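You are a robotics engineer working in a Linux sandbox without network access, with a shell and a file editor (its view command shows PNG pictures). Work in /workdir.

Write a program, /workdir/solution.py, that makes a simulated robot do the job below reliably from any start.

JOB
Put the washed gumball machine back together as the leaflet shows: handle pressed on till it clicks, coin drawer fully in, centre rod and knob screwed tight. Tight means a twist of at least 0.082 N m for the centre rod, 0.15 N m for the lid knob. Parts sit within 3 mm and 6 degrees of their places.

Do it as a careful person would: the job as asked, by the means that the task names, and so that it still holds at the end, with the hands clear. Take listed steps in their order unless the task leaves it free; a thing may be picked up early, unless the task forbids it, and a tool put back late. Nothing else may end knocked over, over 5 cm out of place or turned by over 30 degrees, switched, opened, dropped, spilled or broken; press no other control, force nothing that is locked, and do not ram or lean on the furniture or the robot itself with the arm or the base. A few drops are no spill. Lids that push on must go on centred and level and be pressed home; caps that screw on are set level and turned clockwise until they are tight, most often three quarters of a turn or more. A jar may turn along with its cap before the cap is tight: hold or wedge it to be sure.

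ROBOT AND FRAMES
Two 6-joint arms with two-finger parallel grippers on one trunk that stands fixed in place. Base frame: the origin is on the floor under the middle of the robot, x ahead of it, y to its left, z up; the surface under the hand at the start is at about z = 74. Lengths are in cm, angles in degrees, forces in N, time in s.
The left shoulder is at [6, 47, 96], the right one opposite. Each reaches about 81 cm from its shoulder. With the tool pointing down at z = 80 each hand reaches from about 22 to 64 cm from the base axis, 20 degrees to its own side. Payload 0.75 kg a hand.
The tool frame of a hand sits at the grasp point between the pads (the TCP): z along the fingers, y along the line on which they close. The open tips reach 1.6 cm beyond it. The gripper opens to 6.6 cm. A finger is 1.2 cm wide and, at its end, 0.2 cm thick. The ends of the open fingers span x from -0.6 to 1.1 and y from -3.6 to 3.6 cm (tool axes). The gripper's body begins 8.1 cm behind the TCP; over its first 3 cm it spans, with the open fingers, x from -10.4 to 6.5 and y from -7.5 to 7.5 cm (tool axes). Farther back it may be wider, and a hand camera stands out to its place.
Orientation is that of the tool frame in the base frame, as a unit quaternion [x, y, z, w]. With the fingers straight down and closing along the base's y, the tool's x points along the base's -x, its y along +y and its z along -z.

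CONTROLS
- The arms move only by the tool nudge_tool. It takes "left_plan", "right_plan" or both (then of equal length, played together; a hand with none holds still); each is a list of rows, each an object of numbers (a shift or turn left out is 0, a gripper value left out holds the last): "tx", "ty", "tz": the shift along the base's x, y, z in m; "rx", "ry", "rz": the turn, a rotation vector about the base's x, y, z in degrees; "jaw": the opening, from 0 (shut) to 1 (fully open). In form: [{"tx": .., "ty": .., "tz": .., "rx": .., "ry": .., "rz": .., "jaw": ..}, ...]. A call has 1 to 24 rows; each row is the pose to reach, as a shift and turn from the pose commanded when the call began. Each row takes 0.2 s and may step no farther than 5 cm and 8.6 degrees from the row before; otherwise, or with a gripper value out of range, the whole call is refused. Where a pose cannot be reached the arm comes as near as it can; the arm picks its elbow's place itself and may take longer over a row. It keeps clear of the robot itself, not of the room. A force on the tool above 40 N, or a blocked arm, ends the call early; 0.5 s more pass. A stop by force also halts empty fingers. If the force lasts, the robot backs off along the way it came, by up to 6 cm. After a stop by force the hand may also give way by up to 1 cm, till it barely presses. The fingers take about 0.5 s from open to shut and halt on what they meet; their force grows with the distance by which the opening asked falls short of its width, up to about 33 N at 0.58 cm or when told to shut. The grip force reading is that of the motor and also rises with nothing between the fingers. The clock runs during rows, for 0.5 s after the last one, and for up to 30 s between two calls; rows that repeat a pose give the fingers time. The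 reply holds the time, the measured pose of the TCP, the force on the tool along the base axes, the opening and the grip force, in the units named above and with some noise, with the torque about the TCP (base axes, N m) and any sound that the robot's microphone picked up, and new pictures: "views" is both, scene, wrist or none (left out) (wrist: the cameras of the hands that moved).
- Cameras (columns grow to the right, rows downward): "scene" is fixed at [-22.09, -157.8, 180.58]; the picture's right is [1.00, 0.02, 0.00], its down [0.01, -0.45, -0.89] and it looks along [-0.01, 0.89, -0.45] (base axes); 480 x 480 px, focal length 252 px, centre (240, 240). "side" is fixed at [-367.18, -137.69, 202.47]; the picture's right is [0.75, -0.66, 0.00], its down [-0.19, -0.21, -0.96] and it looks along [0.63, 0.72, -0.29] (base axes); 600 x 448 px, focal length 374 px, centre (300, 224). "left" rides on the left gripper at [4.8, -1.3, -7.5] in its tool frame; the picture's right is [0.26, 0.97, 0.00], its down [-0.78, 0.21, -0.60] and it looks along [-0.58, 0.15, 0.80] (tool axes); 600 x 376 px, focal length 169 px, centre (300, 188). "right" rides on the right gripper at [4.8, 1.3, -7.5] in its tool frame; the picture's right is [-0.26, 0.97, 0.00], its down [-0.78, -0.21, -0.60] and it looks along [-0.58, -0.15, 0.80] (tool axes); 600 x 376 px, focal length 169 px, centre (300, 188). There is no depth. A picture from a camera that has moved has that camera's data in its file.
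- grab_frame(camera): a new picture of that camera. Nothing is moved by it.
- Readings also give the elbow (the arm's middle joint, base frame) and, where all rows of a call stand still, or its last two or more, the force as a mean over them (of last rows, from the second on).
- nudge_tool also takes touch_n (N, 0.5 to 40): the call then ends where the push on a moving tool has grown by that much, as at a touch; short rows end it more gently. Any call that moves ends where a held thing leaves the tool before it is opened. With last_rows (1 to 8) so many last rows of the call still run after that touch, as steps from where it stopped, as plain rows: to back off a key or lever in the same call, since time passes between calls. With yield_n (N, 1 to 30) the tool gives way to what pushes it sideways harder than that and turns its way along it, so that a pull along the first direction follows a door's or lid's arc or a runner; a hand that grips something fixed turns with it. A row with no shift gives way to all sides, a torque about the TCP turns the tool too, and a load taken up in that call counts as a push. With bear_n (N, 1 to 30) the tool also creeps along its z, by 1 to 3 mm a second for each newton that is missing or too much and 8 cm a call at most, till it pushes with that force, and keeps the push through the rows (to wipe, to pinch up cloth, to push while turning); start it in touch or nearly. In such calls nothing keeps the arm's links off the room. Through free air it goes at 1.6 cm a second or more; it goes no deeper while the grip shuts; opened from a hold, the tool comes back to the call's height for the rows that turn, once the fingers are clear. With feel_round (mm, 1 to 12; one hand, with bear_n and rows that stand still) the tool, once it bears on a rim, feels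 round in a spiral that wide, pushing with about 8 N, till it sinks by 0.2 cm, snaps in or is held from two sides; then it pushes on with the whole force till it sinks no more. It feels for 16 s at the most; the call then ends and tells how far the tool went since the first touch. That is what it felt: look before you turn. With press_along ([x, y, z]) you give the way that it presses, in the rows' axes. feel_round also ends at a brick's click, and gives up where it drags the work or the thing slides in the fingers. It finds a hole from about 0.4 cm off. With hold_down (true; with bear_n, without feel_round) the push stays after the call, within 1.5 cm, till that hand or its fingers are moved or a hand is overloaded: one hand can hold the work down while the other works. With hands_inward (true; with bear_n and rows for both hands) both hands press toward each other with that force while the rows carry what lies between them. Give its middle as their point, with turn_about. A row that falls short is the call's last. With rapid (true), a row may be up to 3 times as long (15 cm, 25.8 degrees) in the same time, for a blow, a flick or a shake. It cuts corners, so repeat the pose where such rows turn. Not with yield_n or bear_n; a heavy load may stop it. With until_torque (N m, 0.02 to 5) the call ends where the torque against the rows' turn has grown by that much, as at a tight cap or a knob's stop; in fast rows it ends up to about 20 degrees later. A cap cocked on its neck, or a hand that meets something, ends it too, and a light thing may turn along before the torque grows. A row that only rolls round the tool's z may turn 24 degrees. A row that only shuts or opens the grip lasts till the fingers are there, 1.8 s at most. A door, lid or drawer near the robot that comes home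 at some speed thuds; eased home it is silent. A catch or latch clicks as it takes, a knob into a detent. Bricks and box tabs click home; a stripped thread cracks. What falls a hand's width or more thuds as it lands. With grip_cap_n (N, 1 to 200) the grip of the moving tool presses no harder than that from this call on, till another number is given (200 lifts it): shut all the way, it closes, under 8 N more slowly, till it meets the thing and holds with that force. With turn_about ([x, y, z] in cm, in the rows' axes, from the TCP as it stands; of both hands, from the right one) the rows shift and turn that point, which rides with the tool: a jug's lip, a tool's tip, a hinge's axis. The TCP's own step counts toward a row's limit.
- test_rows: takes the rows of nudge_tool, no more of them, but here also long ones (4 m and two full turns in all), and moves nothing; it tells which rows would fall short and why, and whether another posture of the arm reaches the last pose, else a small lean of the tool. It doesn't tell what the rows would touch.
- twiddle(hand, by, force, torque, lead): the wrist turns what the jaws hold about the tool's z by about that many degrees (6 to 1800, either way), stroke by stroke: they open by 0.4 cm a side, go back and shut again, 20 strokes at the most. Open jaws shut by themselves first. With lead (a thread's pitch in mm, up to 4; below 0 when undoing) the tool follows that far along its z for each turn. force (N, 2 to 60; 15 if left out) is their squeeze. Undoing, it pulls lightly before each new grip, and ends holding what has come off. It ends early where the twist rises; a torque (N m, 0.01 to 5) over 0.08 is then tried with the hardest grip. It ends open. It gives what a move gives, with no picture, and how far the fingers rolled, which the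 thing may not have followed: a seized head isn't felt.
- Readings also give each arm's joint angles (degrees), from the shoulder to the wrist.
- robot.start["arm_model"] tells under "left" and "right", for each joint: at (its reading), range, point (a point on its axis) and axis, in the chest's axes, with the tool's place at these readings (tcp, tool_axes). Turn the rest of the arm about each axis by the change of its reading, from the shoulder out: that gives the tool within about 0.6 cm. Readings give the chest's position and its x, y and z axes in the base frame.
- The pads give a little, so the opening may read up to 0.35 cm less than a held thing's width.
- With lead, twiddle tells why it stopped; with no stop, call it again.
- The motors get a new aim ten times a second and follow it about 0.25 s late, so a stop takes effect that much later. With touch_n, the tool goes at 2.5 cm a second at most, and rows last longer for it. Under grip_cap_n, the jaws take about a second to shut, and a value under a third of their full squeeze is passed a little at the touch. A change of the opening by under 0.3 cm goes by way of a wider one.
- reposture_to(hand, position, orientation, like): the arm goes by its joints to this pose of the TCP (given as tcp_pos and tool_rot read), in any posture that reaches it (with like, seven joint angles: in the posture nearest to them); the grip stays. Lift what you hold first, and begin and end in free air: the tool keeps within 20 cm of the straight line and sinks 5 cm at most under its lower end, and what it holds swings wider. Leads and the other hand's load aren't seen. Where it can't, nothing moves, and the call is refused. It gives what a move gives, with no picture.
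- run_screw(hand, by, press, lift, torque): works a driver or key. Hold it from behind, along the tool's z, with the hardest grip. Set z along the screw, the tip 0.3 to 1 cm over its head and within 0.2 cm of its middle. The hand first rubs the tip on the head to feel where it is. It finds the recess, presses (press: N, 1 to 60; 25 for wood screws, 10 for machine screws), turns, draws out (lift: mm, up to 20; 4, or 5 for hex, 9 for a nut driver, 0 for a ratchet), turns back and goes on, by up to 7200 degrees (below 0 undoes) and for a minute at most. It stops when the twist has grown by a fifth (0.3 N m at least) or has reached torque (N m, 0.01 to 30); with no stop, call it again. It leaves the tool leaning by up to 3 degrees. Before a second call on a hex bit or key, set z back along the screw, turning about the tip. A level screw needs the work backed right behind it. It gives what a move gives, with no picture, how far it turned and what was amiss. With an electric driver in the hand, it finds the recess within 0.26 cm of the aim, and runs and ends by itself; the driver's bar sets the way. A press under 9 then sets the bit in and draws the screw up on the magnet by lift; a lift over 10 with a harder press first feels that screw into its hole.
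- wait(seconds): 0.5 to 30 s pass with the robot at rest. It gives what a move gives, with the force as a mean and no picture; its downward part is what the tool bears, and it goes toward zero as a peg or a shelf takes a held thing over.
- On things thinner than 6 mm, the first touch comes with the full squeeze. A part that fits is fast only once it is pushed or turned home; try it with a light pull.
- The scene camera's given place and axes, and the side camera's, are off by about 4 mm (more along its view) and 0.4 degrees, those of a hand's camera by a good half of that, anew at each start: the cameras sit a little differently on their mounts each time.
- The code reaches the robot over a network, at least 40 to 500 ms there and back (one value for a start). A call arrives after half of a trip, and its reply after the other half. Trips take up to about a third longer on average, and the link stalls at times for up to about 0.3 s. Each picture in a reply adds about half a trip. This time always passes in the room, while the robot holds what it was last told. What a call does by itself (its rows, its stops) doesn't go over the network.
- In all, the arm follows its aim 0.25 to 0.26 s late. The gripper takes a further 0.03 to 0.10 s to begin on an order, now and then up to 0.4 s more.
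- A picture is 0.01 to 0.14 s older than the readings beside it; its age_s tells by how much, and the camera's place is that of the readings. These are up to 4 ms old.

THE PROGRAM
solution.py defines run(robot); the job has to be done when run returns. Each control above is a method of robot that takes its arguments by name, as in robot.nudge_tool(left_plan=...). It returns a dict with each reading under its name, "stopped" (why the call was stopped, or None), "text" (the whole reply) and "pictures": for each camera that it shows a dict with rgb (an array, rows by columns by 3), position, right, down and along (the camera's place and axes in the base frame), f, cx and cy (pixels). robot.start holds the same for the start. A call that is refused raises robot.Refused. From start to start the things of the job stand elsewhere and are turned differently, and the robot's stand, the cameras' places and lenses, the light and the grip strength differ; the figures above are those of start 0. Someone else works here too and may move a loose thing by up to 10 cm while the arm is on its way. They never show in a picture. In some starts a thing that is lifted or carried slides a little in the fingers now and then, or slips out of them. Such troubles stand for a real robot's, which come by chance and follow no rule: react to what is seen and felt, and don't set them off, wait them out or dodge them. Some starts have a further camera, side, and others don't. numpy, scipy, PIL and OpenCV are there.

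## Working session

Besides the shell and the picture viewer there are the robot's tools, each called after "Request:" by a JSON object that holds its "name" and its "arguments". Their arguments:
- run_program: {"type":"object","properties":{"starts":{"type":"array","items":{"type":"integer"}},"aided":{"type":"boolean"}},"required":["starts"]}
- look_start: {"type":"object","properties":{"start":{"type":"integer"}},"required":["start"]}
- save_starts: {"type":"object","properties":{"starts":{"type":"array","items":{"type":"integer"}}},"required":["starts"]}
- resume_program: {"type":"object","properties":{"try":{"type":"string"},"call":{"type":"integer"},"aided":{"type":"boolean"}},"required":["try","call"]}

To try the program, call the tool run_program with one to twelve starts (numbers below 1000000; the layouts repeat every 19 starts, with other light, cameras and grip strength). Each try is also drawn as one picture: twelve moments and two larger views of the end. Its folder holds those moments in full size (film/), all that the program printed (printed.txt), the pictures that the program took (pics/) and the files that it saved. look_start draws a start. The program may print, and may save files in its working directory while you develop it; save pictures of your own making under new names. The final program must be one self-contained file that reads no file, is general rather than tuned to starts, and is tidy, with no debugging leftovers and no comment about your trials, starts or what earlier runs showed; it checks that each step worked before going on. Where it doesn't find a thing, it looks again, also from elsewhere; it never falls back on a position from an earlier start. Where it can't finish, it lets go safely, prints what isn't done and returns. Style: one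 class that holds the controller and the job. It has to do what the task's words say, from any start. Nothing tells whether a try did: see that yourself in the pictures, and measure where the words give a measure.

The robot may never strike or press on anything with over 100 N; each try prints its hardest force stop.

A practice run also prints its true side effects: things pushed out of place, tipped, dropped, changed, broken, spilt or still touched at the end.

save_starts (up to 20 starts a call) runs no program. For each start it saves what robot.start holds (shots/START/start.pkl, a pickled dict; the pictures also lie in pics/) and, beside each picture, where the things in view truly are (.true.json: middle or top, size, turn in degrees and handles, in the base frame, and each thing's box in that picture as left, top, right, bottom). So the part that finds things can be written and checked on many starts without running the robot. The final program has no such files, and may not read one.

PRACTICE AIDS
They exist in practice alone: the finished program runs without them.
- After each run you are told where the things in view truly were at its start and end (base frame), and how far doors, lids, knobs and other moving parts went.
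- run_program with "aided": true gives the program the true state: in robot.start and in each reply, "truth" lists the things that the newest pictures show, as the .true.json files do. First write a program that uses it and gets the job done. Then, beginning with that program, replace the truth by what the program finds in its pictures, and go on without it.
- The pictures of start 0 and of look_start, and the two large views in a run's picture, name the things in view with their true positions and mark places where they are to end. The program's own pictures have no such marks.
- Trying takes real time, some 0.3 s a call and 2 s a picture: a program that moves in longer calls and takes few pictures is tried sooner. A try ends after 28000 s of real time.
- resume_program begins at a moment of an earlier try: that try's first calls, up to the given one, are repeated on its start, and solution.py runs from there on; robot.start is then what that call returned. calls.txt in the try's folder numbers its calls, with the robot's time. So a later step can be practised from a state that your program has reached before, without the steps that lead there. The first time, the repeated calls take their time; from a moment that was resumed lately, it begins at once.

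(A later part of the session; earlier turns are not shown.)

```bash
cd /workdir; ls; ls src dev; wc -l src/*.py dev/*.py; cat dev/mk.sh; cat src/a_head.py src/b_shapes.py
```

```text
dev
pics
runs
shots
solution.py
src
start0
dev:
base0.py
base1.py
common.py
devbase.py
fake.py
fr.py
kin.py
lib.py
logs.py
m_body.py
m_finger.py
m_finger2.py
m_globe.py
m_globe2.py
m_more.py
m_parts.py
measure.py
mk.sh
n.sh
pics.py
plantest.py
pp.py
refit.py
sc.sh
show.py
sub.py
t_globe.py
t_hold.py
truth.py
v_hand.py
x1.py
x2.py
x3.py
x4.py
x5.py
x6.py
x7.py

src:
a_head.py
b_shapes.py
c_parts.py
d_arm.py
e_vision.py
f_holds.py
g_core.py
h_planning.py
i_handling.py
j_fitting.py
y_job.py
   110 src/a_head.py
   144 src/b_shapes.py
   134 src/c_parts.py
   138 src/d_arm.py
   171 src/e_vision.py
    90 src/f_holds.py
   457 src/g_core.py
   202 src/h_planning.py
   133 src/i_handling.py
   273 src/j_fitting.py
    48 src/y_job.py
    39 dev/base0.py
    99 dev/base1.py
    43 dev/common.py
    76 dev/devbase.py
    27 dev/fake.py
    14 dev/fr.py
    35 dev/kin.py
     8 dev/lib.py
    26 dev/logs.py
    42 dev/m_body.py
    25 dev/m_finger.py
    24 dev/m_finger2.py
    25 dev/m_globe.py
    25 dev/m_globe2.py
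    21 dev/m_more.py
    47 dev/m_parts.py
   103 dev/measure.py
    22 dev/pics.py
    31 dev/plantest.py
    13 dev/pp.py
    47 dev/refit.py
    18 dev/show.py
     4 dev/sub.py
    16 dev/t_globe.py
    34 dev/t_hold.py
     8 dev/truth.py
    16 dev/v_hand.py
    20 dev/x1.py
    20 dev/x2.py
    12 dev/x3.py
    46 dev/x4.py
    15 dev/x5.py
    64 dev/x6.py
    50 dev/x7.py
  3015 total
#!/bin/bash
cd /workdir; cat src/[a-y]_*.py dev/devbase.py dev/common.py dev/$1.py > solution.py; python -c "import ast;ast.parse(open('solution.py').read())"
"""Puts the gumball machine together, guided by part models that are fitted to the hand cameras' pictures.

Lengths are in cm and angles in degrees. A pose is a 4 x 4 matrix; most functions also take stacks of them.
"""
from itertools import product
from types import SimpleNamespace

import cv2
import numpy as np
from scipy.sparse.csgraph import dijkstra
from scipy.spatial import cKDTree
from scipy.spatial.transform import Rotation

X, Y, Z = np.eye(3)
TABLE = 74.0


# ---------------------------------------------------------------- poses

def norm(v):
    return np.linalg.norm(v, axis=-1)


def dot(a, b):
    return (a * b).sum(-1)


def unit(v):
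    return v / np.maximum(norm(v), 1e-9)[..., None]


def wrap(angle, period=360):
    return (angle + period / 2) % period - period / 2


def angle_between(a, b):
    return np.degrees(np.arccos(np.clip(dot(unit(a), unit(b)), -1, 1)))


def turn(vector):
    """Rotation matrix of a rotation vector."""
    vector = np.asarray(vector, float)
    return Rotation.from_rotvec(vector.reshape(-1, 3), degrees=True).as_matrix().reshape(vector.shape + (3,))


def rotvec(p):
    return Rotation.from_matrix(p[..., :3, :3].reshape(-1, 3, 3)).as_rotvec(degrees=True).reshape(p.shape[:-2] + (3,))


def pose(position=(0, 0, 0), rotation=np.eye(3)):
    out = np.zeros(np.broadcast_shapes(np.shape(position)[:-1], rotation.shape[:-2]) + (4, 4))
    out[..., :3, :3], out[..., :3, 3], out[..., 3, 3] = rotation, position, 1
    return out


def shift(x=0, y=0, z=0):
    return pose(np.stack(np.broadcast_arrays(x, y, z), -1))


def spin(axis, angle):
    """Turn about X, Y or Z."""
    a, k = np.radians(angle), int(axis.argmax())
    i, j = (k + 1) % 3, (k + 2) % 3
    out = np.zeros(np.shape(a) + (4, 4))
    out[..., k, k] = out[..., 3, 3] = 1
    out[..., i, i] = out[..., j, j] = np.cos(a)
    out[..., j, i], out[..., i, j] = np.sin(a), -np.sin(a)
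    return out


def inverse(p):
    back = np.swapaxes(p[..., :3, :3], -1, -2)
    return pose(-(back @ p[..., :3, 3:])[..., 0], back)


def carry(p, points):
    """Points (or one point) of a frame, as they lie when the frame has pose p."""
    points = np.asarray(points, float)
    return points @ np.swapaxes(p[..., :3, :3], -1, -2) + (p[..., :3, 3] if points.ndim == 1 or p.ndim == 2 else p[..., None, :3, 3])


def moved(p, step):
    """The pose after a step (three shifts, three turns) in its own axes."""
    return p @ pose(step[..., :3], turn(step[..., 3:]))


def step_between(a, b):
    d = inverse(a) @ b
    return np.concatenate([d[..., :3, 3], rotvec(d)], -1)


def spread(*sigmas):
    """Covariance of a step; two values stand for all shifts and all turns."""
    return np.diag(np.repeat(sigmas, 6 // len(sigmas)) ** 2.0)


def seen_from(p, covariance):
    """Covariance of a frame's step, as the step of the frame that has pose p in it."""
    back, lever = p[:3, :3].T, np.cross(p[:3, 3], np.eye(3))
    m = np.block([[back, np.radians(back @ lever)], [np.zeros((3, 3)), back]])
    return m @ covariance @ m.T


def heading(p):
    return np.degrees(np.arctan2(p[..., 1, 0] - p[..., 0, 1], p[..., 0, 0] + p[..., 1, 1]))


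def grid(*axes):
    """All combinations of the values, as one flat array for each axis."""
    return [a.ravel() for a in np.meshgrid(*axes, indexing='ij')]

# ---------------------------------------------------------------- shapes
# A shape is a pair: triangles that hide what lies behind them, and edge segments that show in a picture.
# A segment is a row of: start, end, the two face normals beside it, and its rounding.
# A rounding below zero marks the outline of a turned surface, whose place depends on the view;
# such a row holds the surface's normal, its axis and the radii at both ends.

NO_FACES, NO_EDGES = np.zeros((0, 3, 3)), np.zeros((0, 15))
SOFT = 0.12  # an edge this round shows only where it borders the shape


def segment(a, b, n1=(0, 0, 0), n2=None, rounding=0.0, radii=(0, 0)):
    return np.r_[a, b, n1, n1 if n2 is None else n2, rounding, radii]


def join(*shapes):
    return (np.concatenate([s[0] for s in shapes]).reshape(-1, 3, 3), np.concatenate([s[1] for s in shapes]))


def placed(p, shape):
    s = shape[1].copy()
    s[:, 0:3], s[:, 3:6] = carry(p, s[:, 0:3]), carry(p, s[:, 3:6])
    s[:, 6:9], s[:, 9:12] = s[:, 6:9] @ p[:3, :3].T, s[:, 9:12] @ p[:3, :3].T
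    return carry(p, shape[0]), s


def plain(shape):
    """The shape without its edges."""
    return shape[0], NO_EDGES


def wire(shape):
    """The shape's edges alone."""
    return NO_FACES, shape[1]


def lines(points, normal=(0, 0, 0), closed=False):
    points = list(points) + list(points[:1] if closed else [])
    return NO_FACES, np.array([segment(a, b, normal) for a, b in zip(points, points[1:])])


def arc(radius, z, start=0, end=360, centre=(0, 0), pieces=24):
    a = np.radians(np.linspace(start, end, pieces + 1))
    r = radius / np.cos((a[1] - a[0]) / 2)
    return np.c_[centre[0] + r * np.cos(a), centre[1] + r * np.sin(a), np.full(len(a), z)]


def prism(corners, z0, z1, side=0.0, top=0.0, foot=0.0):
    """Upright prism over a convex, anticlockwise outline; side, top and foot round its edges."""
    low, high = (np.c_[np.array(corners, float), np.full(len(corners), z)] for z in (z0, z1))
    ahead = unit(np.roll(low, -1, 0) - low)
    out = np.cross(ahead, Z)
    faces, edges = [], []
    for i in range(len(low)):
        j = (i + 1) % len(low)
        faces += [(low[i], low[j], high[j]), (low[i], high[j], high[i])]
        if 0 < i < len(low) - 1:
            faces += [(high[0], high[i], high[j]), (low[0], low[j], low[i])]
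        inset = side * (out[i] + out[i - 1]) / (1 + out[i] @ out[i - 1])
        edges.append(segment(low[i] - inset + Z * foot, high[i] - inset - Z * top, out[i], out[i - 1], side))
        for ring, up, r in ((high, Z, top), (low, -Z, foot)):
            inset = r * (out[i] + up)
            edges.append(segment(ring[i] - inset + side * ahead[i], ring[j] - inset - side * ahead[i], out[i], up, r))
    return np.array(faces), np.array(edges)


def box(x0, x1, y0, y1, z0, z1, **rounding):
    return prism([(x0, y0), (x1, y0), (x1, y1), (x0, y1)], z0, z1, **rounding)


def lathe(profile, sides=20, crease=25):
    """Turned shape about z. The profile (radius, height) runs up the outside and down the inside."""
    profile = np.array(profile, float)
    along = unit(np.diff(profile, axis=0))
    normals = np.c_[along[:, 1], -along[:, 0]]
    a = np.linspace(0, 2 * np.pi, sides + 1)
    rings = [np.c_[r * np.cos(a), r * np.sin(a), np.full(sides + 1, z)] for r, z in profile]
    faces, edges = [], []
    for k, n in enumerate(normals):
        p, q = rings[k], rings[k + 1]
        faces += [np.stack([p[:-1], p[1:], q[1:]], 1), np.stack([p[:-1], q[1:], q[:-1]], 1)]
        if n[0] > 0.3:
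            edges += [segment(p[0], q[0], (n[0], 0, n[1]), Z, r, profile[k:k + 2, 0]) for r in (-1, -2)]
    for k, (r, z) in enumerate(profile):
        before, after = normals[max(k - 1, 0)], normals[min(k, len(normals) - 1)]
        soft = SOFT * (0 < k < len(normals) and before @ after > np.cos(np.radians(crease)))
        inset = soft * unit(before + after)
        ring = arc(r - inset[0], z - inset[1], pieces=12 if r < 0.95 else 20 if r < 2.5 else 40)
        for p, q in zip(ring, ring[1:]) if r > 0 else ():
            out = unit((p + q) * (1, 1, 0))
            edges.append(segment(p, q, out * before[0] + Z * before[1], out * after[0] + Z * after[1], soft))
    return np.concatenate(faces), np.array(edges)


def sampled(shape, spacing, contrast=3.0):
    """Model of a shape: its triangles, points along its edges, and the contrast at which an edge counts half."""
    faces, s = shape
    length = norm(s[:, 3:6] - s[:, 0:3])
    count = np.maximum(1, np.round(length / spacing)).astype(int) if np.isscalar(spacing) else spacing
    part = np.concatenate([(np.arange(n) + 0.5) / n for n in count])[:, None]
    s = np.repeat(s, count, 0)
    faces = faces[norm(np.cross(faces[:, 1] - faces[:, 0], faces[:, 2] - faces[:, 0])) > 1e-6]
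    return dict(faces=faces, point=s[:, 0:3] + part * (s[:, 3:6] - s[:, 0:3]), along=unit(s[:, 3:6] - s[:, 0:3]),
                n1=s[:, 6:9], n2=s[:, 9:12], rounding=s[:, 12], count=count, spacing=np.repeat(length / count, count),
                radius=s[:, 13] + part[:, 0] * (s[:, 14] - s[:, 13]), contrast=contrast)


def outline(model, eye):
    """Edge points as seen from eye: place, direction, which way is outward and whether they face it."""
    p, t, n1, n2, r = (model[k] for k in ('point', 'along', 'n1', 'n2', 'rounding'))
    sight = eye - p
    front1, front2 = ((n * sight).sum(1) + 1e-9 > np.maximum(r, 0) for n in (n1, n2))
    border, facing = front1 != front2, front1 | front2
    graze = unit(np.cross(t, sight))
    graze *= np.sign((graze * (n1 + n2)).sum(1))[:, None]
    out = np.where(border[:, None], graze, unit(n1 + n2))
    p, t = p + np.maximum(r, 0)[:, None] * out, t.copy()
    facing &= border | (r < SOFT)
    turned = r < 0
    if turned.any():
        axis, radial, radius = n2[turned], unit(n1[turned] - n2[turned] * dot(n1, n2)[turned, None]), model['radius'][turned]
        centre = p[turned] - radial * radius[:, None]
        rise, slope = dot(eye - centre, axis), dot(n1, n2)[turned]
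        toward = eye - centre - axis * rise[:, None]
        cosine = (radius - rise * slope / np.sqrt(1 - slope ** 2)) / np.maximum(norm(toward), 1e-6)
        a = ((2 * r[turned] + 3) * np.arccos(np.clip(cosine, -1, 1)))[:, None]
        side = unit(toward) * np.cos(a) + np.cross(axis, unit(toward)) * np.sin(a)
        p[turned] = centre + side * radius[:, None]
        t[turned] = side * dot(t[turned], radial)[:, None] + axis * dot(t[turned], axis)[:, None]
        out[turned] = side * np.sqrt(1 - slope ** 2)[:, None] + axis * slope[:, None]
        facing[turned] = np.abs(cosine) < 0.99
    return p, t, out, facing


def hidden(points, faces, slack):
    """Which points lie behind a triangle; both are in the camera's frame."""
    a, b, c = faces[:, 0], faces[:, 1], faces[:, 2]
    volume = (a * np.cross(b, c)).sum(1)
    a, b, c, volume = (v[volume < 0] for v in (a, b, c, volume))
    rays = unit(points).astype(np.float32)
    u, v, w = (rays @ np.cross(p, q).T.astype(np.float32) for p, q in ((a, b), (b, c), (c, a)))
    limit = (norm(points) - slack).astype(np.float32)[:, None]
    return ((u <= 0) & (v <= 0) & (w <= 0) & ((u + v + w) * limit < volume.astype(np.float32))).any(1)
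```

```bash
cd /workdir; cat src/c_parts.py src/d_arm.py
```

```text
# ---------------------------------------------------------------- the parts
# Each part's frame lies under its middle as it stands on the table. The body's front is its -y side.

def rectangle(x0, x1, y0, y1, z=0.0, normal=(0, 0, 0)):
    return lines([(x0, y0, z), (x1, y0, z), (x1, y1, z), (x0, y1, z)], normal, closed=True)


def mirrored(x0, x1, *rest, **rounding):
    return join(box(x0, x1, *rest, **rounding), box(-x1, -x0, *rest, **rounding))


def body_shape():
    half, bore, floor, notch = 5.5, 4.8, 6.2, 0.95
    start = np.degrees(np.arcsin(notch / bore))
    rim = arc(bore, 9, start, 180 - start, pieces=12)
    inner = rim[:, :2]
    outer = inner * half / np.abs(inner).max(1)[:, None]
    outer[[0, 3, 9, 12]] = (half, notch), (half, half), (-half, half), (-half, notch)
    cut = [(x, y, z) for x in (inner[0, 0], half) for y, z in ((-notch, 9), (-notch, 8.2), (notch, 8.2), (notch, 9))]
    wall = join(*[plain(prism([inner[i], outer[i], outer[i + 1], inner[i + 1]], floor, 9)) for i in range(12)],
                plain(box(bore, half, -notch, notch, floor, 8.2)), lines(rim), lines(cut[:4]), lines(cut[4:]),
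                lines([cut[3], cut[7], (half, 5.1, 9)]), lines([cut[0], cut[4], (half, -5.1, 9)]),
                lines([(-5.1, half, 9), (5.1, half, 9)]))
    sides = box(-half, half, -half, half, 0, 9, side=0.44)[1][np.arange(12) % 3 != 1]
    front, flank = spin(X, 90), spin(Z, 90) @ spin(X, 90)
    return join(plain(box(-half, half, -half, half, 0, floor)), wall, placed(spin(Z, 180), wall), (NO_FACES, sides),
                lines(arc(bore - 0.02, floor)), lines(arc(1.12, floor + 0.02, centre=(0, -3), pieces=16)),
                lathe([(0.71, floor), (0.71, 8.2), (0.31, 8.2), (0.31, 8.19)], 10),
                placed(flank, join(rectangle(-4.02, 4.02, 3.84, 6.43, half, Z), rectangle(-2.1, 2.1, 0.6, 2.9, half, Z))),
                placed(front, rectangle(-1.3, 1.3, 1.18, 3.38, half, Z)),
                mirrored(2.6, 3.11, -6, -half, 0, 8.5), mirrored(2.1, 3.11, -6.3, -6, 0, 8.5),
                box(-2.6, 2.6, -6.3, -half, 0, 0.5))


def drawer_shape():
    return join(box(-4.05, 1.68, -1.98, 1.98, 0, 2.19, side=0.25), box(1.68, 1.94, -2.4, 2.4, 0, 2.7),
                box(1.94, 4.05, -0.56, 0.56, 0.75, 2.17, side=0.1, top=0.1, foot=0.1), rectangle(-3.8, 1.42, -1.72, 1.72, 2.19))


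def chute_shape():
    frame = join(mirrored(1.28, 2.5, 1.12, 1.5, 0, 3.4), box(-2.5, 2.5, 1.12, 1.5, 0, 0.73),
                 box(-2.5, 2.5, 1.12, 1.5, 2.88, 3.4), box(-1.27, 1.27, -1.5, 1.12, 0.17, 0.4))
    window = join(*[placed(spin(X, 90), rectangle(-1.28, 1.28, 0.73, 2.88, -y)) for y in (1.12, 1.5)])
    return join(plain(frame), wire(box(-2.5, 2.5, 1.12, 1.5, 0, 3.4)), window,
                mirrored(1.27, 1.55, -1.5, 1.12, 0.17, 2.16), box(-1.27, 1.27, -1.5, -1.2, 0.17, 1.38))


def plate_shape():
    shaft = join(lathe([(0.9, 0.39), (0.9, 0.7), (0, 0.7)]), box(-0.3, 0.3, -0.3, 0.3, 0.7, 1.6, top=0.08))
    return join(box(-2.5, 2.5, -2.39, 2.39, 0, 0.39), box(-1.5, 1.5, 1, 2.33, 0.39, 1.68, side=0.06, top=0.06),
                rectangle(-1.42, 1.42, 1.08, 2.3, 1.69), placed(shift(0, -0.91), shaft))


def handle_shape():
    return join(box(-1.9, 1.9, -0.54, 0.54, 1.12, 2.39, side=0.25, top=0.25, foot=0.25),
                box(-0.7, 0.7, -0.7, 0.7, 0, 1.06))


def wheel_shape():
    holes = [placed(spin(Z, a), lines(arc(1.1, 1, centre=(3, 0), pieces=14))) for a in (0, 120, 240)]
    return join(lathe([(4.6, 0), (4.6, 1), (1.39, 1), (1.39, 1.98), (0.83, 1.98), (0.83, 0)]), *holes)


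def baffle_shape():
    half = join(box(4.55, 5.4, -0.85, 0.85, 0, 0.29), rectangle(-1.39, 1.39, 1.62, 3.89, 0.29))
    return join(lathe([(4.6, 0), (4.6, 0.29), (1.13, 0.29), (1.13, 1.5), (0.5, 1.5), (0.5, 0)]),
                half, placed(spin(Z, 180), half))


def rod_shape():
    return join(lathe([(0.3, 0), (0.3, 2.1)], 8), prism(carry(spin(Z, np.arange(30, 360, 60)), X * 0.7)[:, :2], 2.1, 11.45),
                lathe([(0.3, 11.45), (0.3, 13.9), (0, 14)], 8))


def rest_shape():
    return join(box(-3, 3, -3, 3, 0, 0.5), lathe([(1.59, 0.5), (1.59, 3), (0, 3)]))


def ring_shape():
    return lathe([(4.7, 0), (4.7, 0.3), (5.5, 0.3), (5.5, 1.6), (4.95, 1.6), (4.95, 0.7), (4.2, 0.7), (4.2, 0.27)], 32)


def globe_shape():
    outer = np.array([(4.8, 0), (4.8, 1.07), (5.56, 2), (6.11, 3.2), (6.34, 4.4), (6.23, 5.6), (5.88, 6.8), (5.02, 7.9),
                      (3.99, 9.25), (3.99, 10)])
    inner = outer - (0.29, 0)
    shell, lining = lathe(np.r_[inner[:1], outer, inner[::-1], outer[:1]], crease=179)[1], lathe(inner)[1]
    return NO_FACES, np.r_[shell[shell[:, 12] != 0], lining[lining[:, 12] < 0]]


def lid_shape():
    return lathe([(4.55, 0), (4.55, 0.89), (1.32, 1.23), (1.32, 2.31), (0.39, 2.31), (0.39, 1)])


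def knob_shape():
    return lathe([(1.28, 0), (1.28, 1.38), (0.85, 1.7), (0, 1.8)])


def solid(x, y, z, rounded=False):
    """Upright block, or cylinder, between the given bounds; the hands keep clear of these."""
    low, high = np.transpose([(-v, v) if np.isscalar(v) else v for v in (x, y, z)]).astype(float)
    return SimpleNamespace(middle=(low + high) / 2, half=(high - low) / 2, radius=rounded * (high[0] - low[0]) / 2)


def disc(radius, z0, z1):
    return solid(radius, radius, (z0, z1), rounded=True)


def part(title, shape, spacing, solids, seat=None, period=360, contrast=3.0):
    """Seat is the part's pose in the finished machine, period the turn after which it looks the same (0: round)."""
    return SimpleNamespace(title=title, shape=shape, spacing=spacing, model=sampled(shape, spacing, contrast),
                           solids=solids, seat=seat, period=period, reach=norm(shape[1][:, :2]).max())


PARTS = dict(
    body=part('body', body_shape(), 0.4, [solid(5.5, 5.5, (0, 9)), solid(3.1, (-6.3, -5.5), (0, 8.5))], np.eye(4)),
    drawer=part('coin drawer', drawer_shape(), 0.2, [solid((-4.05, 1.94), 2.4, (0, 2.7)), solid((1.94, 4.05), 0.6, (0, 2.2))],
                shift(3.84, 0, 0.6)),
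    chute=part('chute', chute_shape(), 0.2, [solid(2.5, (1.1, 1.5), (0, 3.4)), solid(1.55, 1.5, (0, 2.2))],
               shift(0, -7.06, 0.5)),
    plate=part('coin plate', plate_shape(), 0.2, [solid(2.5, 2.4, (0, 0.4)), solid(1.5, (-1.3, 2.4), (0, 1.7))],
               shift(0, -5.555, 6.29) @ spin(X, 90)),
    handle=part('handle', handle_shape(), 0.12, [solid(1.9, 0.7, (0, 2.4))], shift(0, -6.255, 5.38) @ spin(X, 90), 180),
    wheel=part('dispensing wheel', wheel_shape(), 0.35, [disc(4.6, 0, 1), disc(1.4, 0, 2)], shift(z=6.2), 120),
    baffle=part('baffle plate', baffle_shape(), 0.35, [disc(4.6, 0, 0.3), solid(5.4, 0.85, (0, 0.3)), disc(1.15, 0, 1.5)],
                shift(z=8.2), 180),
    rod=part('centre rod', rod_shape(), 0.25, [disc(0.7, 0, 14)], shift(z=7.6), 60),
    ring=part('globe ring', ring_shape(), 0.4, [disc(5.5, 0, 1.6)], shift(z=8.6), 0),
    globe=part('globe', globe_shape(), 0.4, [disc(4.8, 0, 1), disc(6.4, 1, 8), disc(4.4, 8, 10)], shift(z=9.3), 0, 1.3),
    lid=part('lid', lid_shape(), 0.35, [disc(4.55, 0, 1.2), disc(1.32, 0, 2.3)], shift(z=18.6), 0),
    knob=part('lid knob', knob_shape(), 0.15, [disc(1.3, 0, 1.8)], shift(z=20.9), 0),
    rest=part('rod rest', rest_shape(), 0.3, [solid(3, 3, (0, 0.5)), disc(1.6, 0, 3)], period=90))


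# ---------------------------------------------------------------- the arms

SIDES = {'right': 1, 'left': -1}
UPPER_ARM, FOREARM, HAND, BEND = 30.585, 30.0, 19.97, 11.23
LOWEST, HIGHEST = np.array([-175, -104, 2, -175, -105, -175.]), np.array([175, 70, 178, 175, 126, 175.])
PLAY = np.array([0.17, 0.55, 0.42, 0.17, 0.22, 0.17])  # how far a joint's aim must lead before friction lets it go
DROOP = np.array([0, -0.17, -0.09, -0.7, -0.45, 0])  # how far it must lead for each N m of the arm's weight
DRAG = np.array([0, 0.075, 0, 0, 0, 0])  # how that weight adds to the play
GIVE = np.array([0.31, 0.31, 0.31, 0.75, 0.75, 3.8])  # how far a joint yields to each N m
OPEN = 6.6
PINCH = np.array([0.35, 0, 1.0])  # where the fingertips hold a thing, in the tool's frame


def shoulder(side):
    return np.array([6, -47 * SIDES[side], 96.])


def links(side, q):
    """Poses of the upper arm, forearm, wrist and tool."""
    s, q = SIDES[side], np.moveaxis(q, -1, 0)
    upper = pose(shoulder(side)) @ spin(Z, s * q[0]) @ spin(Y, q[1] + BEND)
    fore = upper @ shift(z=UPPER_ARM) @ spin(Y, q[2] - BEND)
    wrist = fore @ shift(z=FOREARM) @ spin(Z, s * q[3]) @ spin(Y, q[4])
    return upper, fore, wrist, wrist @ shift(z=HAND) @ spin(Z, s * q[5])


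def tool_at(side, q):
    return links(side, q)[3]


def postures(side, tool):
    """The two sets of joint angles that reach a tool pose (wrist bent either way); NaN where out of reach."""
    s, w = SIDES[side], carry(tool, -HAND * Z) - shoulder(side)
    d = np.where(norm(w) < UPPER_ARM + FOREARM, np.maximum(norm(w), 2), np.nan)
    swing, drop = np.degrees(np.arctan2(w[..., 1], w[..., 0])), angle_between(w, Z)
    up, down = (np.degrees(np.arccos((a * a + d * d - b * b) / (2 * a * d)))
                for a, b in ((UPPER_ARM, FOREARM), (FOREARM, UPPER_ARM)))
    m = inverse(spin(Z, swing) @ spin(Y, drop + down)) @ tool
    return np.stack([np.stack([s * swing, drop - up - BEND, up + down + BEND,
                               s * np.degrees(np.arctan2(f * m[..., 1, 2], f * m[..., 0, 2])),
                               f * np.degrees(np.arccos(np.clip(m[..., 2, 2], -1, 1))),
                               s * np.degrees(np.arctan2(f * m[..., 2, 1], -f * m[..., 2, 0]))], -1) for f in (1, -1)])


def posture_near(side, tool, q):
    both = postures(side, tool)
    both = q + wrap(both - q)
    first = np.abs(both[0] - q).sum(-1) < np.abs(both[1] - q).sum(-1)
    return np.where(first[..., None], both[0], both[1])


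def leeway(q):
    """How far the joints are from their limits, a stretched elbow and a straight wrist; negative if out of reach."""
    room = np.minimum(np.minimum(q - LOWEST, HIGHEST - q).min(-1), np.minimum(q[..., 2] - 22, np.abs(q[..., 4]) - 10))
    return np.nan_to_num(room, nan=-99)


def stiffness_cost(q):
    """Cost of pushing or pulling with a nearly stretched arm, whose friction reads as a great force."""
    return 8 * np.exp((38 - q[..., 2]) / 10)


def gravity_loads(side, q):
    """Rough torque of the arm's own weight on each joint (N m)."""
    upper, fore, wrist, _ = links(side, q)
    masses = [(0.8, carry(upper, 20 * Z)), (0.8, carry(fore, 15 * Z)), (0.9, carry(wrist, 8 * Z))]
    loads = np.zeros(np.shape(q))
    for joint, frame, axis, first in ((1, upper, 1, 0), (2, fore, 1, 1), (3, fore, 2, 2), (4, wrist, 1, 2)):
        lever = sum(mass * (middle - frame[..., :3, 3]) for mass, middle in masses[first:])
        loads[..., joint] = 0.0981 * dot(np.cross(lever, -Z), frame[..., :3, axis])
    return loads * [1, 1, 1, SIDES[side], 1, 1]


def lead_for(side, q, force):
    """By how much the joints' aim must lead for the tool to push with this force (N)."""
    tools = tool_at(side, q + np.r_[np.zeros((1, 6)), np.eye(6)] * 0.01)
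    return GIVE * ((tools[1:, :3, 3] - tools[0, :3, 3]) @ force) / np.radians(1)


def true_angles(side, errors, q):
    """Joint angles corrected for the offsets of their readings and for their sag."""
    return q + errors[..., :6] + errors[..., 6:12] * gravity_loads(side, q)


def read_angles(side, state):
    """The joint readings, refined with the more finely given places of tool and elbow."""
    given = np.delete(state[side + '_joint angles'], 2).astype(float)
    tool = pose(state[side + '_tcp_pos'], Rotation.from_quat(state[side + '_tool_rot']).as_matrix())
    q = given + np.r_[np.zeros((1, 6)), np.eye(6)] * 0.01
    _, fore, _, tools = links(side, q)
    misfit = np.c_[step_between(tool, tools) / np.repeat([0.01, 0.05], 3),
                   (fore[:, :3, 3] - state[side + '_elbow']) / 0.03, (q - given) / 0.04]
    return given - 0.01 * np.linalg.lstsq((misfit[1:] - misfit[0]).T, misfit[0], rcond=None)[0]


def hand_balls(side, gap):
    """Balls (x, y, z, radius) that cover the hand; the first six are the fingers' ends."""
    finger = [(0.37, 0.2, 1.1, 0.45), (0.3, 0.4, 0, 0.75), (0.15, 0.8, -1.8, 1.25), (0, 1.3, -4, 1.9), (0.6, 1.6, -6.2, 2.4)]
    balls = [(x, s * (gap / 2 + y), z, r) for x, y, z, r in finger for s in (1, -1)]
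    balls += [(0, y, -9.9, 2.2) for y in (-5.8, -3, 0, 3, 5.8)] + [(4.7, 1.3 * SIDES[side], -8.8, 1.9)]
    balls += [(x, y, -12, 2.9) for x in (-4, -7.8) for y in (-1.7, 1.7)]
    return np.array(balls + [(0, 0, -13.5, 4), (0, 0, -19, 4.2)])


def arm_balls(side, q, hand):
    """Middles and radii of the balls that cover hand and arm."""
    upper, fore, _, tool = links(side, q)
    middles = [carry(tool, hand[:, :3]), carry(fore, np.outer([0, 7, 14, 20, 25], Z)), carry(upper, np.outer([10, 20], Z))]
    return np.concatenate(middles, -2), np.r_[hand[:, 3], 5.5, 4.5, 4, 4, 4, 5.5, 5.5]


def distance_to(block, points):
    d = np.abs(points - block.middle) - block.half + (block.radius, block.radius, 0)
    flat = norm(np.maximum(d[..., :2], 0)) + np.minimum(d[..., :2].max(-1), 0) - block.radius
    return np.hypot(np.maximum(flat, 0), np.maximum(d[..., 2], 0)) + np.minimum(np.maximum(flat, d[..., 2]), 0)


def balls_of(blocks, size=1.2):
    """Balls that cover some blocks."""
    balls = []
    for b in blocks:
        r = min(b.half.min() + 0.15, size)
        room = np.maximum(b.half - r + 0.1, 0)
        points = np.transpose(grid(*[np.linspace(-v, v, int(np.ceil(v / 1.6)) + 1) for v in room]))
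        if b.radius:
            points[:, :2] *= np.minimum(1, room[0] / np.maximum(norm(points[:, :2]), 1e-6))[:, None]
        outermost = (np.abs(points) > room - 0.01)[:, room > 0.5].any(1) | (norm(points[:, :2]) > room[0] - 0.01)
        balls.append(np.c_[points[outermost] + b.middle, np.full(outermost.sum(), r)])
    return np.concatenate(balls)


def balls_are_fine(balls):
    return np.r_[balls[:, 3] < 1.3, np.zeros(7, bool)]


TOP_HEAVY = ('body', 'globe', 'rod', 'ring', 'wheel', 'baffle', 'lid')
```

```bash
cd /workdir; cat src/e_vision.py src/f_holds.py
```

```text
# ---------------------------------------------------------------- pictures

def finger_shape(gap):
    """Edges of the fingers, by which a camera finds how it sits on its hand."""
    def at(s, x, z, out=0.0):
        return x, s * (gap / 2 + 0.005 + 0.097 * (1.56 - z) + out), z
    return join(*[shape for s in (1, -1) for shape in (
        lines([at(s, -2.072, -4), at(s, -0.086, 1.56), at(s, 0.829, 1.56)], -s * Y),
        lines([at(s, 0.829, 1.56, 0.407), at(s, 1.591, -2, 1.446)], X),
        lines([at(s, -1.074, -4), at(s, 0.286, -0.197)], -s * Y),
        lines([at(s, 1.034, -4), at(s, 0.697, -2.289)], -s * Y))])


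FINGER_HULLS = (
    [(-0.09, 0, 1.56), (0.83, 0, 1.56), (0.83, 0.42, 1.56), (-2.1, 0.55, -4), (1.93, 0.55, -4), (1.6, 1.82, -2), (1.6, 2.3, -4)],
    [(x, y, z) for x, z in ((1.7, -3.5), (2.45, -4.2), (2.9, -5), (3.05, -5.7), (2.9, -6.4), (-1, -4)) for y in (0.6, 2.25)],
    [(x, y, z) for x, z in ((-2.1, -3.9), (2.6, -6.3), (1.5, -8), (-2.6, -7.5)) for y in (0.5, 2.3)])


def given_pose(picture):
    return pose(picture['position'], Rotation.from_matrix(np.c_[picture['right'], picture['down'], picture['along']]).as_matrix())


def pixels(view, points):
    return points[..., :2] / np.maximum(points[..., 2:], 0.2) * view.focal + view.centre


def rays(view, uv):
    return np.concatenate([(uv - view.centre) / view.focal, np.ones(np.shape(uv)[:-1] + (1,))], -1)


def finger_mask(view, mount, gap):
    mask = np.zeros(view.image.shape[:2], np.uint8)
    for s, hull in product((1, -1), FINGER_HULLS):
        uv = pixels(view, carry(inverse(mount), (np.array(hull) + Y * gap / 2) * (1, s, 1)))
        cv2.fillConvexPoly(mask, cv2.convexHull(np.round(uv).astype(np.int32)), 1)
    mask[-28:] = 1
    mask = cv2.dilate(mask, cv2.getStructuringElement(cv2.MORPH_ELLIPSE, (7, 7)))
    return cv2.copyMakeBorder(mask[2:-2, 2:-2], 2, 2, 2, 2, cv2.BORDER_CONSTANT, value=1)


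def look_up(image, uv, kind=cv2.INTER_LINEAR):
    """The image's values at any array of pixel places."""
    flat = uv.reshape(-1, uv.shape[-2], 2).astype(np.float32)
    out = cv2.remap(image, flat, None, kind, borderMode=cv2.BORDER_REPLICATE)
    return out.reshape(uv.shape[:-1] + image.shape[2:])


def crowding(uv, normal, length):
    """How many model edges run through the picture at each edge point; together they count as one."""
    pairs = cKDTree(uv).query_pairs(7, output_type='ndarray')
    i, j = np.r_[pairs, pairs[:, ::-1]].T
    apart, reach = uv[i] - uv[j], np.clip(length[j], 1, 7)
    share = np.maximum(1 - np.abs(dot(apart, normal[j, ::-1] * (-1, 1))) / reach, 0) * np.minimum(length[j], 1)
    share *= np.exp(-0.5 * (dot(apart, normal[j]) / 1.2) ** 2) * dot(normal[i], normal[j]) ** 2
    return np.maximum(np.minimum(length, 1) + np.bincount(i, share, len(uv)), 1)


def edges_in(view, model, seen, blockers=NO_FACES):
    """The model's edge points that show when it has pose seen in the camera's frame."""
    p, t, out, facing = outline(model, inverse(seen)[:3, 3])
    points = carry(seen, p)
    uv = pixels(view, points)
    show = np.flatnonzero(facing & (points[:, 2] > 1) & (look_up(view.mask, uv, cv2.INTER_NEAREST) == 0))
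    faces = np.concatenate([carry(seen, model['faces']), blockers])
    show = show[~hidden(points[show], faces, 0.06 + 2.2 * np.maximum(model['rounding'][show], 0))]
    p, points, uv = p[show], points[show], uv[show]
    along = (pixels(view, points + 0.01 * t[show] @ seen[:3, :3].T) - uv) / 0.01
    normal = unit(along)[:, ::-1] * (-1, 1)
    pull = (np.c_[normal, -dot(normal, points[:, :2]) / points[:, 2]] * view.focal / points[:, 2:]) @ seen[:3, :3]
    sign = np.where(dot(pull, out[show]) < 0, -1, 1)[:, None]
    length = norm(along) * model['spacing'][show]
    return SimpleNamespace(uv=uv, normal=normal * sign, slope=np.c_[pull, np.radians(np.cross(p, pull))] * sign,
                           weight=np.minimum(length / 4, 1) / crowding(uv, normal, length), contrast=model['contrast'],
                           share=len(show) / max(facing.sum(), 1))


def contrast_across(view, edges, offsets, width):
    """How fast the colour changes along each edge point's normal."""
    line = edges.uv[:, None] + offsets[:, None] * edges.normal[:, None]
    along = edges.normal[:, None, ::-1] * (-1, 1)
    colours = np.mean([look_up(view.image, line + k * along, cv2.INTER_CUBIC) for k in np.linspace(-width, width, 4)], 0)
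    change = norm(np.gradient(colours, offsets, axis=1)) / 1.73 / edges.contrast
    return change * (look_up(view.mask, line, cv2.INTER_NEAREST) == 0)


def nearest_edges(view, edges, reach):
    """For each edge point, how far along its normal the picture has an edge, and how clear that is."""
    offsets = np.arange(-reach - 3, reach + 3.01, 0.5)
    change = contrast_across(view, edges, offsets, 1.5)
    peak = (change >= cv2.dilate(change, np.ones((1, 3)))) & (change > 0.45 * cv2.dilate(change, np.ones((1, 9))))
    peak &= np.abs(offsets) <= reach + 0.5
    best = (peak * change / (change + 2) * np.exp(-0.5 * (offsets / (0.6 * reach)) ** 2)).argmax(1).clip(1, len(offsets) - 2)
    a, b, c = (change[np.arange(len(best)), best + k] for k in (-1, 0, 1))
    found = peak[np.arange(len(best)), best] & (a > 0) & (c > 0)
    return offsets[best] + found * 0.25 * (a - c) / np.minimum(a - 2 * b + c, -1e-6), found * b ** 2 / (b ** 2 + 1)


def rough_fit(view, model, seen, doubt, blockers):
    """Searches the whole range of doubt (a covariance) for the poses whose edges lie best on the picture's."""
    edges = edges_in(view, model, seen, blockers)
    if len(edges.uv) < 12:
        return [seen]
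    values, vectors = np.linalg.eigh(doubt)
    root = vectors * np.sqrt(np.maximum(values, 0))
    keep = np.linspace(0, len(edges.uv) - 1, min(len(edges.uv), 220)).astype(int)
    slope, weight = (edges.slope @ root)[keep], edges.weight[keep] / edges.weight[keep].sum()
    scatter = np.percentile(norm(slope), 80)
    if scatter < 1:
        return [seen]
    reach = int(np.clip(3.5 * scatter, 6, 70))
    change = contrast_across(view, edges, np.arange(-reach, reach + 1.), 2.5)[keep]
    change = change ** 2 / (change ** 2 + 4)
    change -= 0.7 * cv2.blur(change, (13, 1))
    random = np.random.default_rng(0)
    tries = random.normal(size=(5000, 6)) * 1.2
    for blur in [b for b in (6, 4, 2.7, 1.8) if b < scatter / 2.5] + [1.2, 0.8, 0.6]:
        soft = cv2.GaussianBlur(cv2.dilate(change, np.ones((1, 2 * int(blur) + 1))), (0, 0), sigmaX=blur, sigmaY=0.01)
        soft[:, [0, -1]] = 0
        at = np.clip(np.rint(tries @ slope.T).astype(int) + reach, 0, 2 * reach)
        best = tries[np.argsort(0.004 * dot(tries, tries) - soft[np.arange(len(keep)), at] @ weight)[:80]]
        nearby = np.linalg.cholesky(np.linalg.inv((slope.T * weight) @ slope / (0.45 * blur) ** 2 + 8 * np.eye(6)))
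        tries = np.r_[best, np.repeat(best, 25, 0) + random.normal(size=(2000, 6)) @ nearby.T]
    rivals = [b for b in best if np.sqrt(((slope @ (b - best[0])) ** 2) @ weight) > 2]
    return [moved(seen, root @ b) for b in [best[0]] + rivals[:1]]


def judged(view, model, seen, blockers, penalty=0):
    """How well a pose agrees with the picture. Worth is the share of its edges that fit, less a penalty; evidence is
    their amount beyond chance, by which poses are compared."""
    edges = edges_in(view, model, seen, blockers)
    weight, worth = edges.weight.sum(), -1
    if weight > 5:
        miss, clear = nearest_edges(view, edges, 1.5)
        worth = (clear * np.exp(-0.5 * (miss / 0.7) ** 2)) @ edges.weight / weight - penalty
    return SimpleNamespace(seen=seen, worth=worth, weight=weight, evidence=(worth - 0.3) * max(weight, 5), share=edges.share,
                           knowledge=np.zeros((6, 6)))


def convincing(found):
    return found.worth > 0.33 + 0.6 / np.sqrt(found.weight + 1)


def fine_fit(view, model, seen, expected, doubt, blockers):
    """Pulls the pose onto the nearest edges; also gives what the picture tells of it (knowledge)."""
    prior, knowledge = np.linalg.inv(doubt + spread(0.002, 0.01)), np.zeros((6, 6))
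    for reach in (5, 3.5, 2.5, 2, 1.5):
        edges = edges_in(view, model, seen, blockers)
        if edges.weight.sum() < 5:
            break
        miss, clear = nearest_edges(view, edges, reach)
        weight = edges.weight * clear / (1 + (miss / (0.35 * reach)) ** 2)
        weight *= 1 / 0.35 ** 2 / np.sqrt(1 + edges.weight.sum() / 20)
        knowledge = (edges.slope.T * weight) @ edges.slope
        seen = moved(seen, np.linalg.solve(knowledge + prior, edges.slope.T @ (weight * miss) + prior @ step_between(seen, expected)))
    away = step_between(expected, seen)
    found = judged(view, model, seen, blockers, 0.004 * away @ prior @ away)
    found.knowledge = knowledge
    return found


def fit(view, model, expected, doubt, blockers=NO_FACES):
    """The model's pose in the camera's frame, given where it is expected and the doubt of that."""
    starts = rough_fit(view, model, expected, doubt, blockers)
    if np.abs(step_between(expected, starts[0]) / np.repeat([0.3, 2], 3)).max() > 1:
        starts += rough_fit(view, model, starts[0], doubt * 0.1, blockers)[:1]
    if starts[0] is not expected:
        starts.append(expected)
    return max((fine_fit(view, model, s, expected, doubt, blockers) for s in starts), key=lambda found: found.evidence)


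# ---------------------------------------------------------------- how the parts are held and put in

ROUND, FLATS = np.arange(0, 360, 20), np.arange(30, 390, 60)
CENTRED = np.array([0.08, 0, 0.8])  # a pinch on the wrist's axis, for what is screwed
LEANS = np.array([-58, -50, -40, -25, -10, 0, 10, 20, 30, 40, 47])
UPRIGHT, SKEWS = LEANS[2:], (0, -22, 22)


def grasps(contact, width, azimuths, leans=LEANS, about=(0,), skews=(0,), best=5, spare=1.8, final=True, pinch=PINCH):
    """Grasps in a part's frame. The fingertips meet at contact and close along y turned by the azimuth; the hand
    leans away from its camera's side; about repeats all that round the part's axis. The hand may approach skewed,
    and then turns the part as it shuts. Only final grasps can fit the part."""
    about, azimuth, lean, skew = grid(about, azimuths, leans, skews)
    fields = dict(tool=(4, 4), approach=(4, 4), pinch=3, cost=(), width=(), opening=(), about=(), lean=(), final=())
    found = np.recarray(len(lean), [(name, bool if name == 'final' else float, shape) for name, shape in fields.items()])
    found.tool, found.approach = (spin(Z, about) @ pose(contact) @ spin(Z, azimuth + k * skew) @ spin(Y, 180 + lean) @ pose(-pinch)
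                                  for k in (0, 1))
    found.cost = np.minimum(((lean - best) / 25) ** 2, np.abs(lean - best) / 15) + np.abs(skew) / 6
    found.width, found.opening = width, np.minimum(width + spare + 0.6 * (skew != 0), OPEN)
    found.final, found.pinch, found.about, found.lean = final, pinch, about, lean
    return found


def knob_grasps(height, width):
    return [grasps((0, 0, height), width, ROUND, UPRIGHT), grasps((0, 0, height), width, ROUND, LEANS[:2], final=False)]


GRASPS = {name: np.concatenate(families).view(np.recarray) for name, families in dict(
    body=[grasps((0, 5.15, 7.2), 0.7, [0, 180], np.r_[UPRIGHT, 54, 60], about=[0, 90, 180, 270], spare=2.3)],
    drawer=[grasps((3.2, 0, 1.45), 1.12, [0], [25, 30, 35, 40, 45], best=38),
            grasps((0.5, 0, 1.4), 3.96, [0, 180], skews=SKEWS, final=False),
            grasps((-3.9, 0, 1.6), 0.3, [90, 270], LEANS[2:], final=False)],
    chute=[grasps((0, -0.1, 1.4), 3.1, [270], [25, 30, 35, 40, 45], best=35),
           grasps((0, -0.2, 1.5), 3.1, [270], LEANS[5:], skews=SKEWS, final=False),
           grasps((0, -0.2, 1.5), 3.1, [90], LEANS[:6], skews=SKEWS, final=False),
           grasps((0, 1.31, 1.9), 5, [90, 270], spare=1.6, final=False),
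           grasps((0, 1.31, 3), 0.38, [0, 180], skews=SKEWS, final=False)],
    plate=[grasps((0, 1.66, 1.25), 3, [90], [30, 35, 40, 45], best=42),
           grasps((0, 1.66, 1.25), 3, [90, 270], skews=SKEWS, final=False),
           grasps((0, 1.66, 1.3), 1.33, [0, 180], spare=1.3, final=False)],
    handle=[grasps((0, 0, 1.75), 3.8, [90], [25, 30, 35, 40, 45], about=[0, 180], best=36),
            grasps((0, 0, 1.75), 3.8, [90, 270], final=False),
            grasps((0, 0, 1.85), 1.08, [0, 180], skews=(0, -25, 25, -45, 45), final=False)],
    wheel=knob_grasps(1.75, 2.78), baffle=knob_grasps(1.1, 2.26), lid=knob_grasps(1.95, 2.64),
    rod=[grasps((0, 0, 10), 1.21, FLATS, [0], best=0, pinch=CENTRED),
         grasps((0, 0, 10), 1.21, FLATS, [30, 40, 47, 54, 62], skews=(0, -18, 18), best=-25)],
    ring=[grasps((0, 4.85, 1.2), 1.3, [0, 180], UPRIGHT, about=ROUND, spare=1.6)],
    globe=[grasps((0, 3.85, 9.75), 0.3, [0, 180], np.r_[UPRIGHT, 54], about=ROUND, spare=2.2)],
    knob=[grasps((0, 0, 1.05), 2.56, ROUND, [0], pinch=CENTRED), grasps((0, 0, 0.9), 2.56, ROUND, final=False)]).items()}


def stage(out, aside=(0, 0, 0), tilt=(0, 0, 0), within=(0.05, 0.05, 0.05)):
    """A pose on the way in: how far the nose is before the entry, its offset and tilt, and its tolerance (body's axes)."""
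    return SimpleNamespace(out=out, aside=np.array(aside), tilt=np.array(tilt), within=np.array(within))


def entry(way, gates, play, clear=0, nose=(0, 0, 0), stages=None, guide='body', spare=1.2):
    """From its seat a part comes out along way (body's frame); it passes narrow places at the gates and is free beyond
    them and clear. Its nose (own frame) goes in first, with about this play, by these stages. Guide is the part that
    it has to be lined up with, and spare how far the fingers may open on it."""
    stages = stages or [stage(0.17, within=0.05 + 0.07 * np.abs(way)), stage(-0.45)]
    return SimpleNamespace(way=way, gates=gates, play=np.array(play), clear=max([clear] + gates), nose=nose, stages=stages,
                           guide=guide, spare=spare)


DOWN_THE_FACE = [stage(0.75, (0, -0.25, 0), within=(0.2, 0.15, 0.3)), stage(0.25, (0, -0.25, 0), within=(0.15, 0.15, 0.12)),
                 stage(0.2, (0, 0.1, 0), within=(0.04, 0.17, 0.12)), stage(-0.4, (0, 0.1, 0))]
CORNER_FIRST = [stage(0.2, (0, -0.2, -0.22), (0, -9, 4.5), (0.15, 0.1, 0.1)), stage(-0.2, (0, -0.2, -0.22), (0, -9, 4.5), (0.1, 0.2, 0.2)),
                stage(-0.2, (0, 0.25, 0.3), (0, -9, 4.5), (0.15, 0.25, 0.3)), stage(-0.85, (0, 0.25, 0.3), (0, -7, 3))]
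EDGE_FIRST = [stage(0.25, (0, -0.55, 0), (-5, 0, 0), (0.1, 0.15, 0.15)), stage(-0.3, (0, -0.55, 0), (-5, 0, 0), (0.15, 0.2, 0.15)),
              stage(-0.35, (0, 0.4, 0), (-5, 0, 0), (0.2, 0.35, 0.2)), stage(-0.9, (0, 0.3, 0))]
LEVEL = (0.11, 0.11, 0)
ENTRIES = dict(
    drawer=entry(X, [5.71], (0, 0.1, 0.1), nose=(-4.05, 1.98, 2.19), stages=CORNER_FIRST),
    chute=entry(Z, [8], (0.12, 0, 0), nose=(0, 1.5, 0), stages=DOWN_THE_FACE),
    plate=entry(Z, [4.6], (0.12, 0, 0), nose=(0, -2.4, 0), stages=DOWN_THE_FACE, spare=0.4),
    handle=entry(-Y, [0.9], (0.08, 0, 0.08), stages=[stage(0.4, within=(0.05, 0.15, 0.05)), stage(-0.6)], guide='plate'),
    wheel=entry(Z, [2.8, 2], LEVEL), baffle=entry(Z, [0.8], LEVEL), rod=entry(Z, [2.1], LEVEL),
    ring=entry(Z, [0.4], LEVEL, 13.4), globe=entry(Z, [0.9], (0.2, 0.2, 0), 12.7, (0, 4.8, 0), EDGE_FIRST),
    lid=entry(Z, [2, 0.7], LEVEL, 3, guide='rod'), knob=entry(Z, [], LEVEL, 0.7, guide='rod'))
THREADS = dict(rod=SimpleNamespace(start=0.6, tight=0.082), knob=SimpleNamespace(start=0.7, tight=0.15))  # cm, N m
HANGING = ('ring', 'globe')  # held by their wall, so that they sag in the fingers


def symmetries(name):
    """The turns of the body's frame that leave the part's seat as it is."""
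    seat = PARTS[name].seat
    return seat @ spin(Z, np.arange(0, 360, 20 if name == 'rod' else PARTS[name].period or 20)) @ inverse(seat)
```

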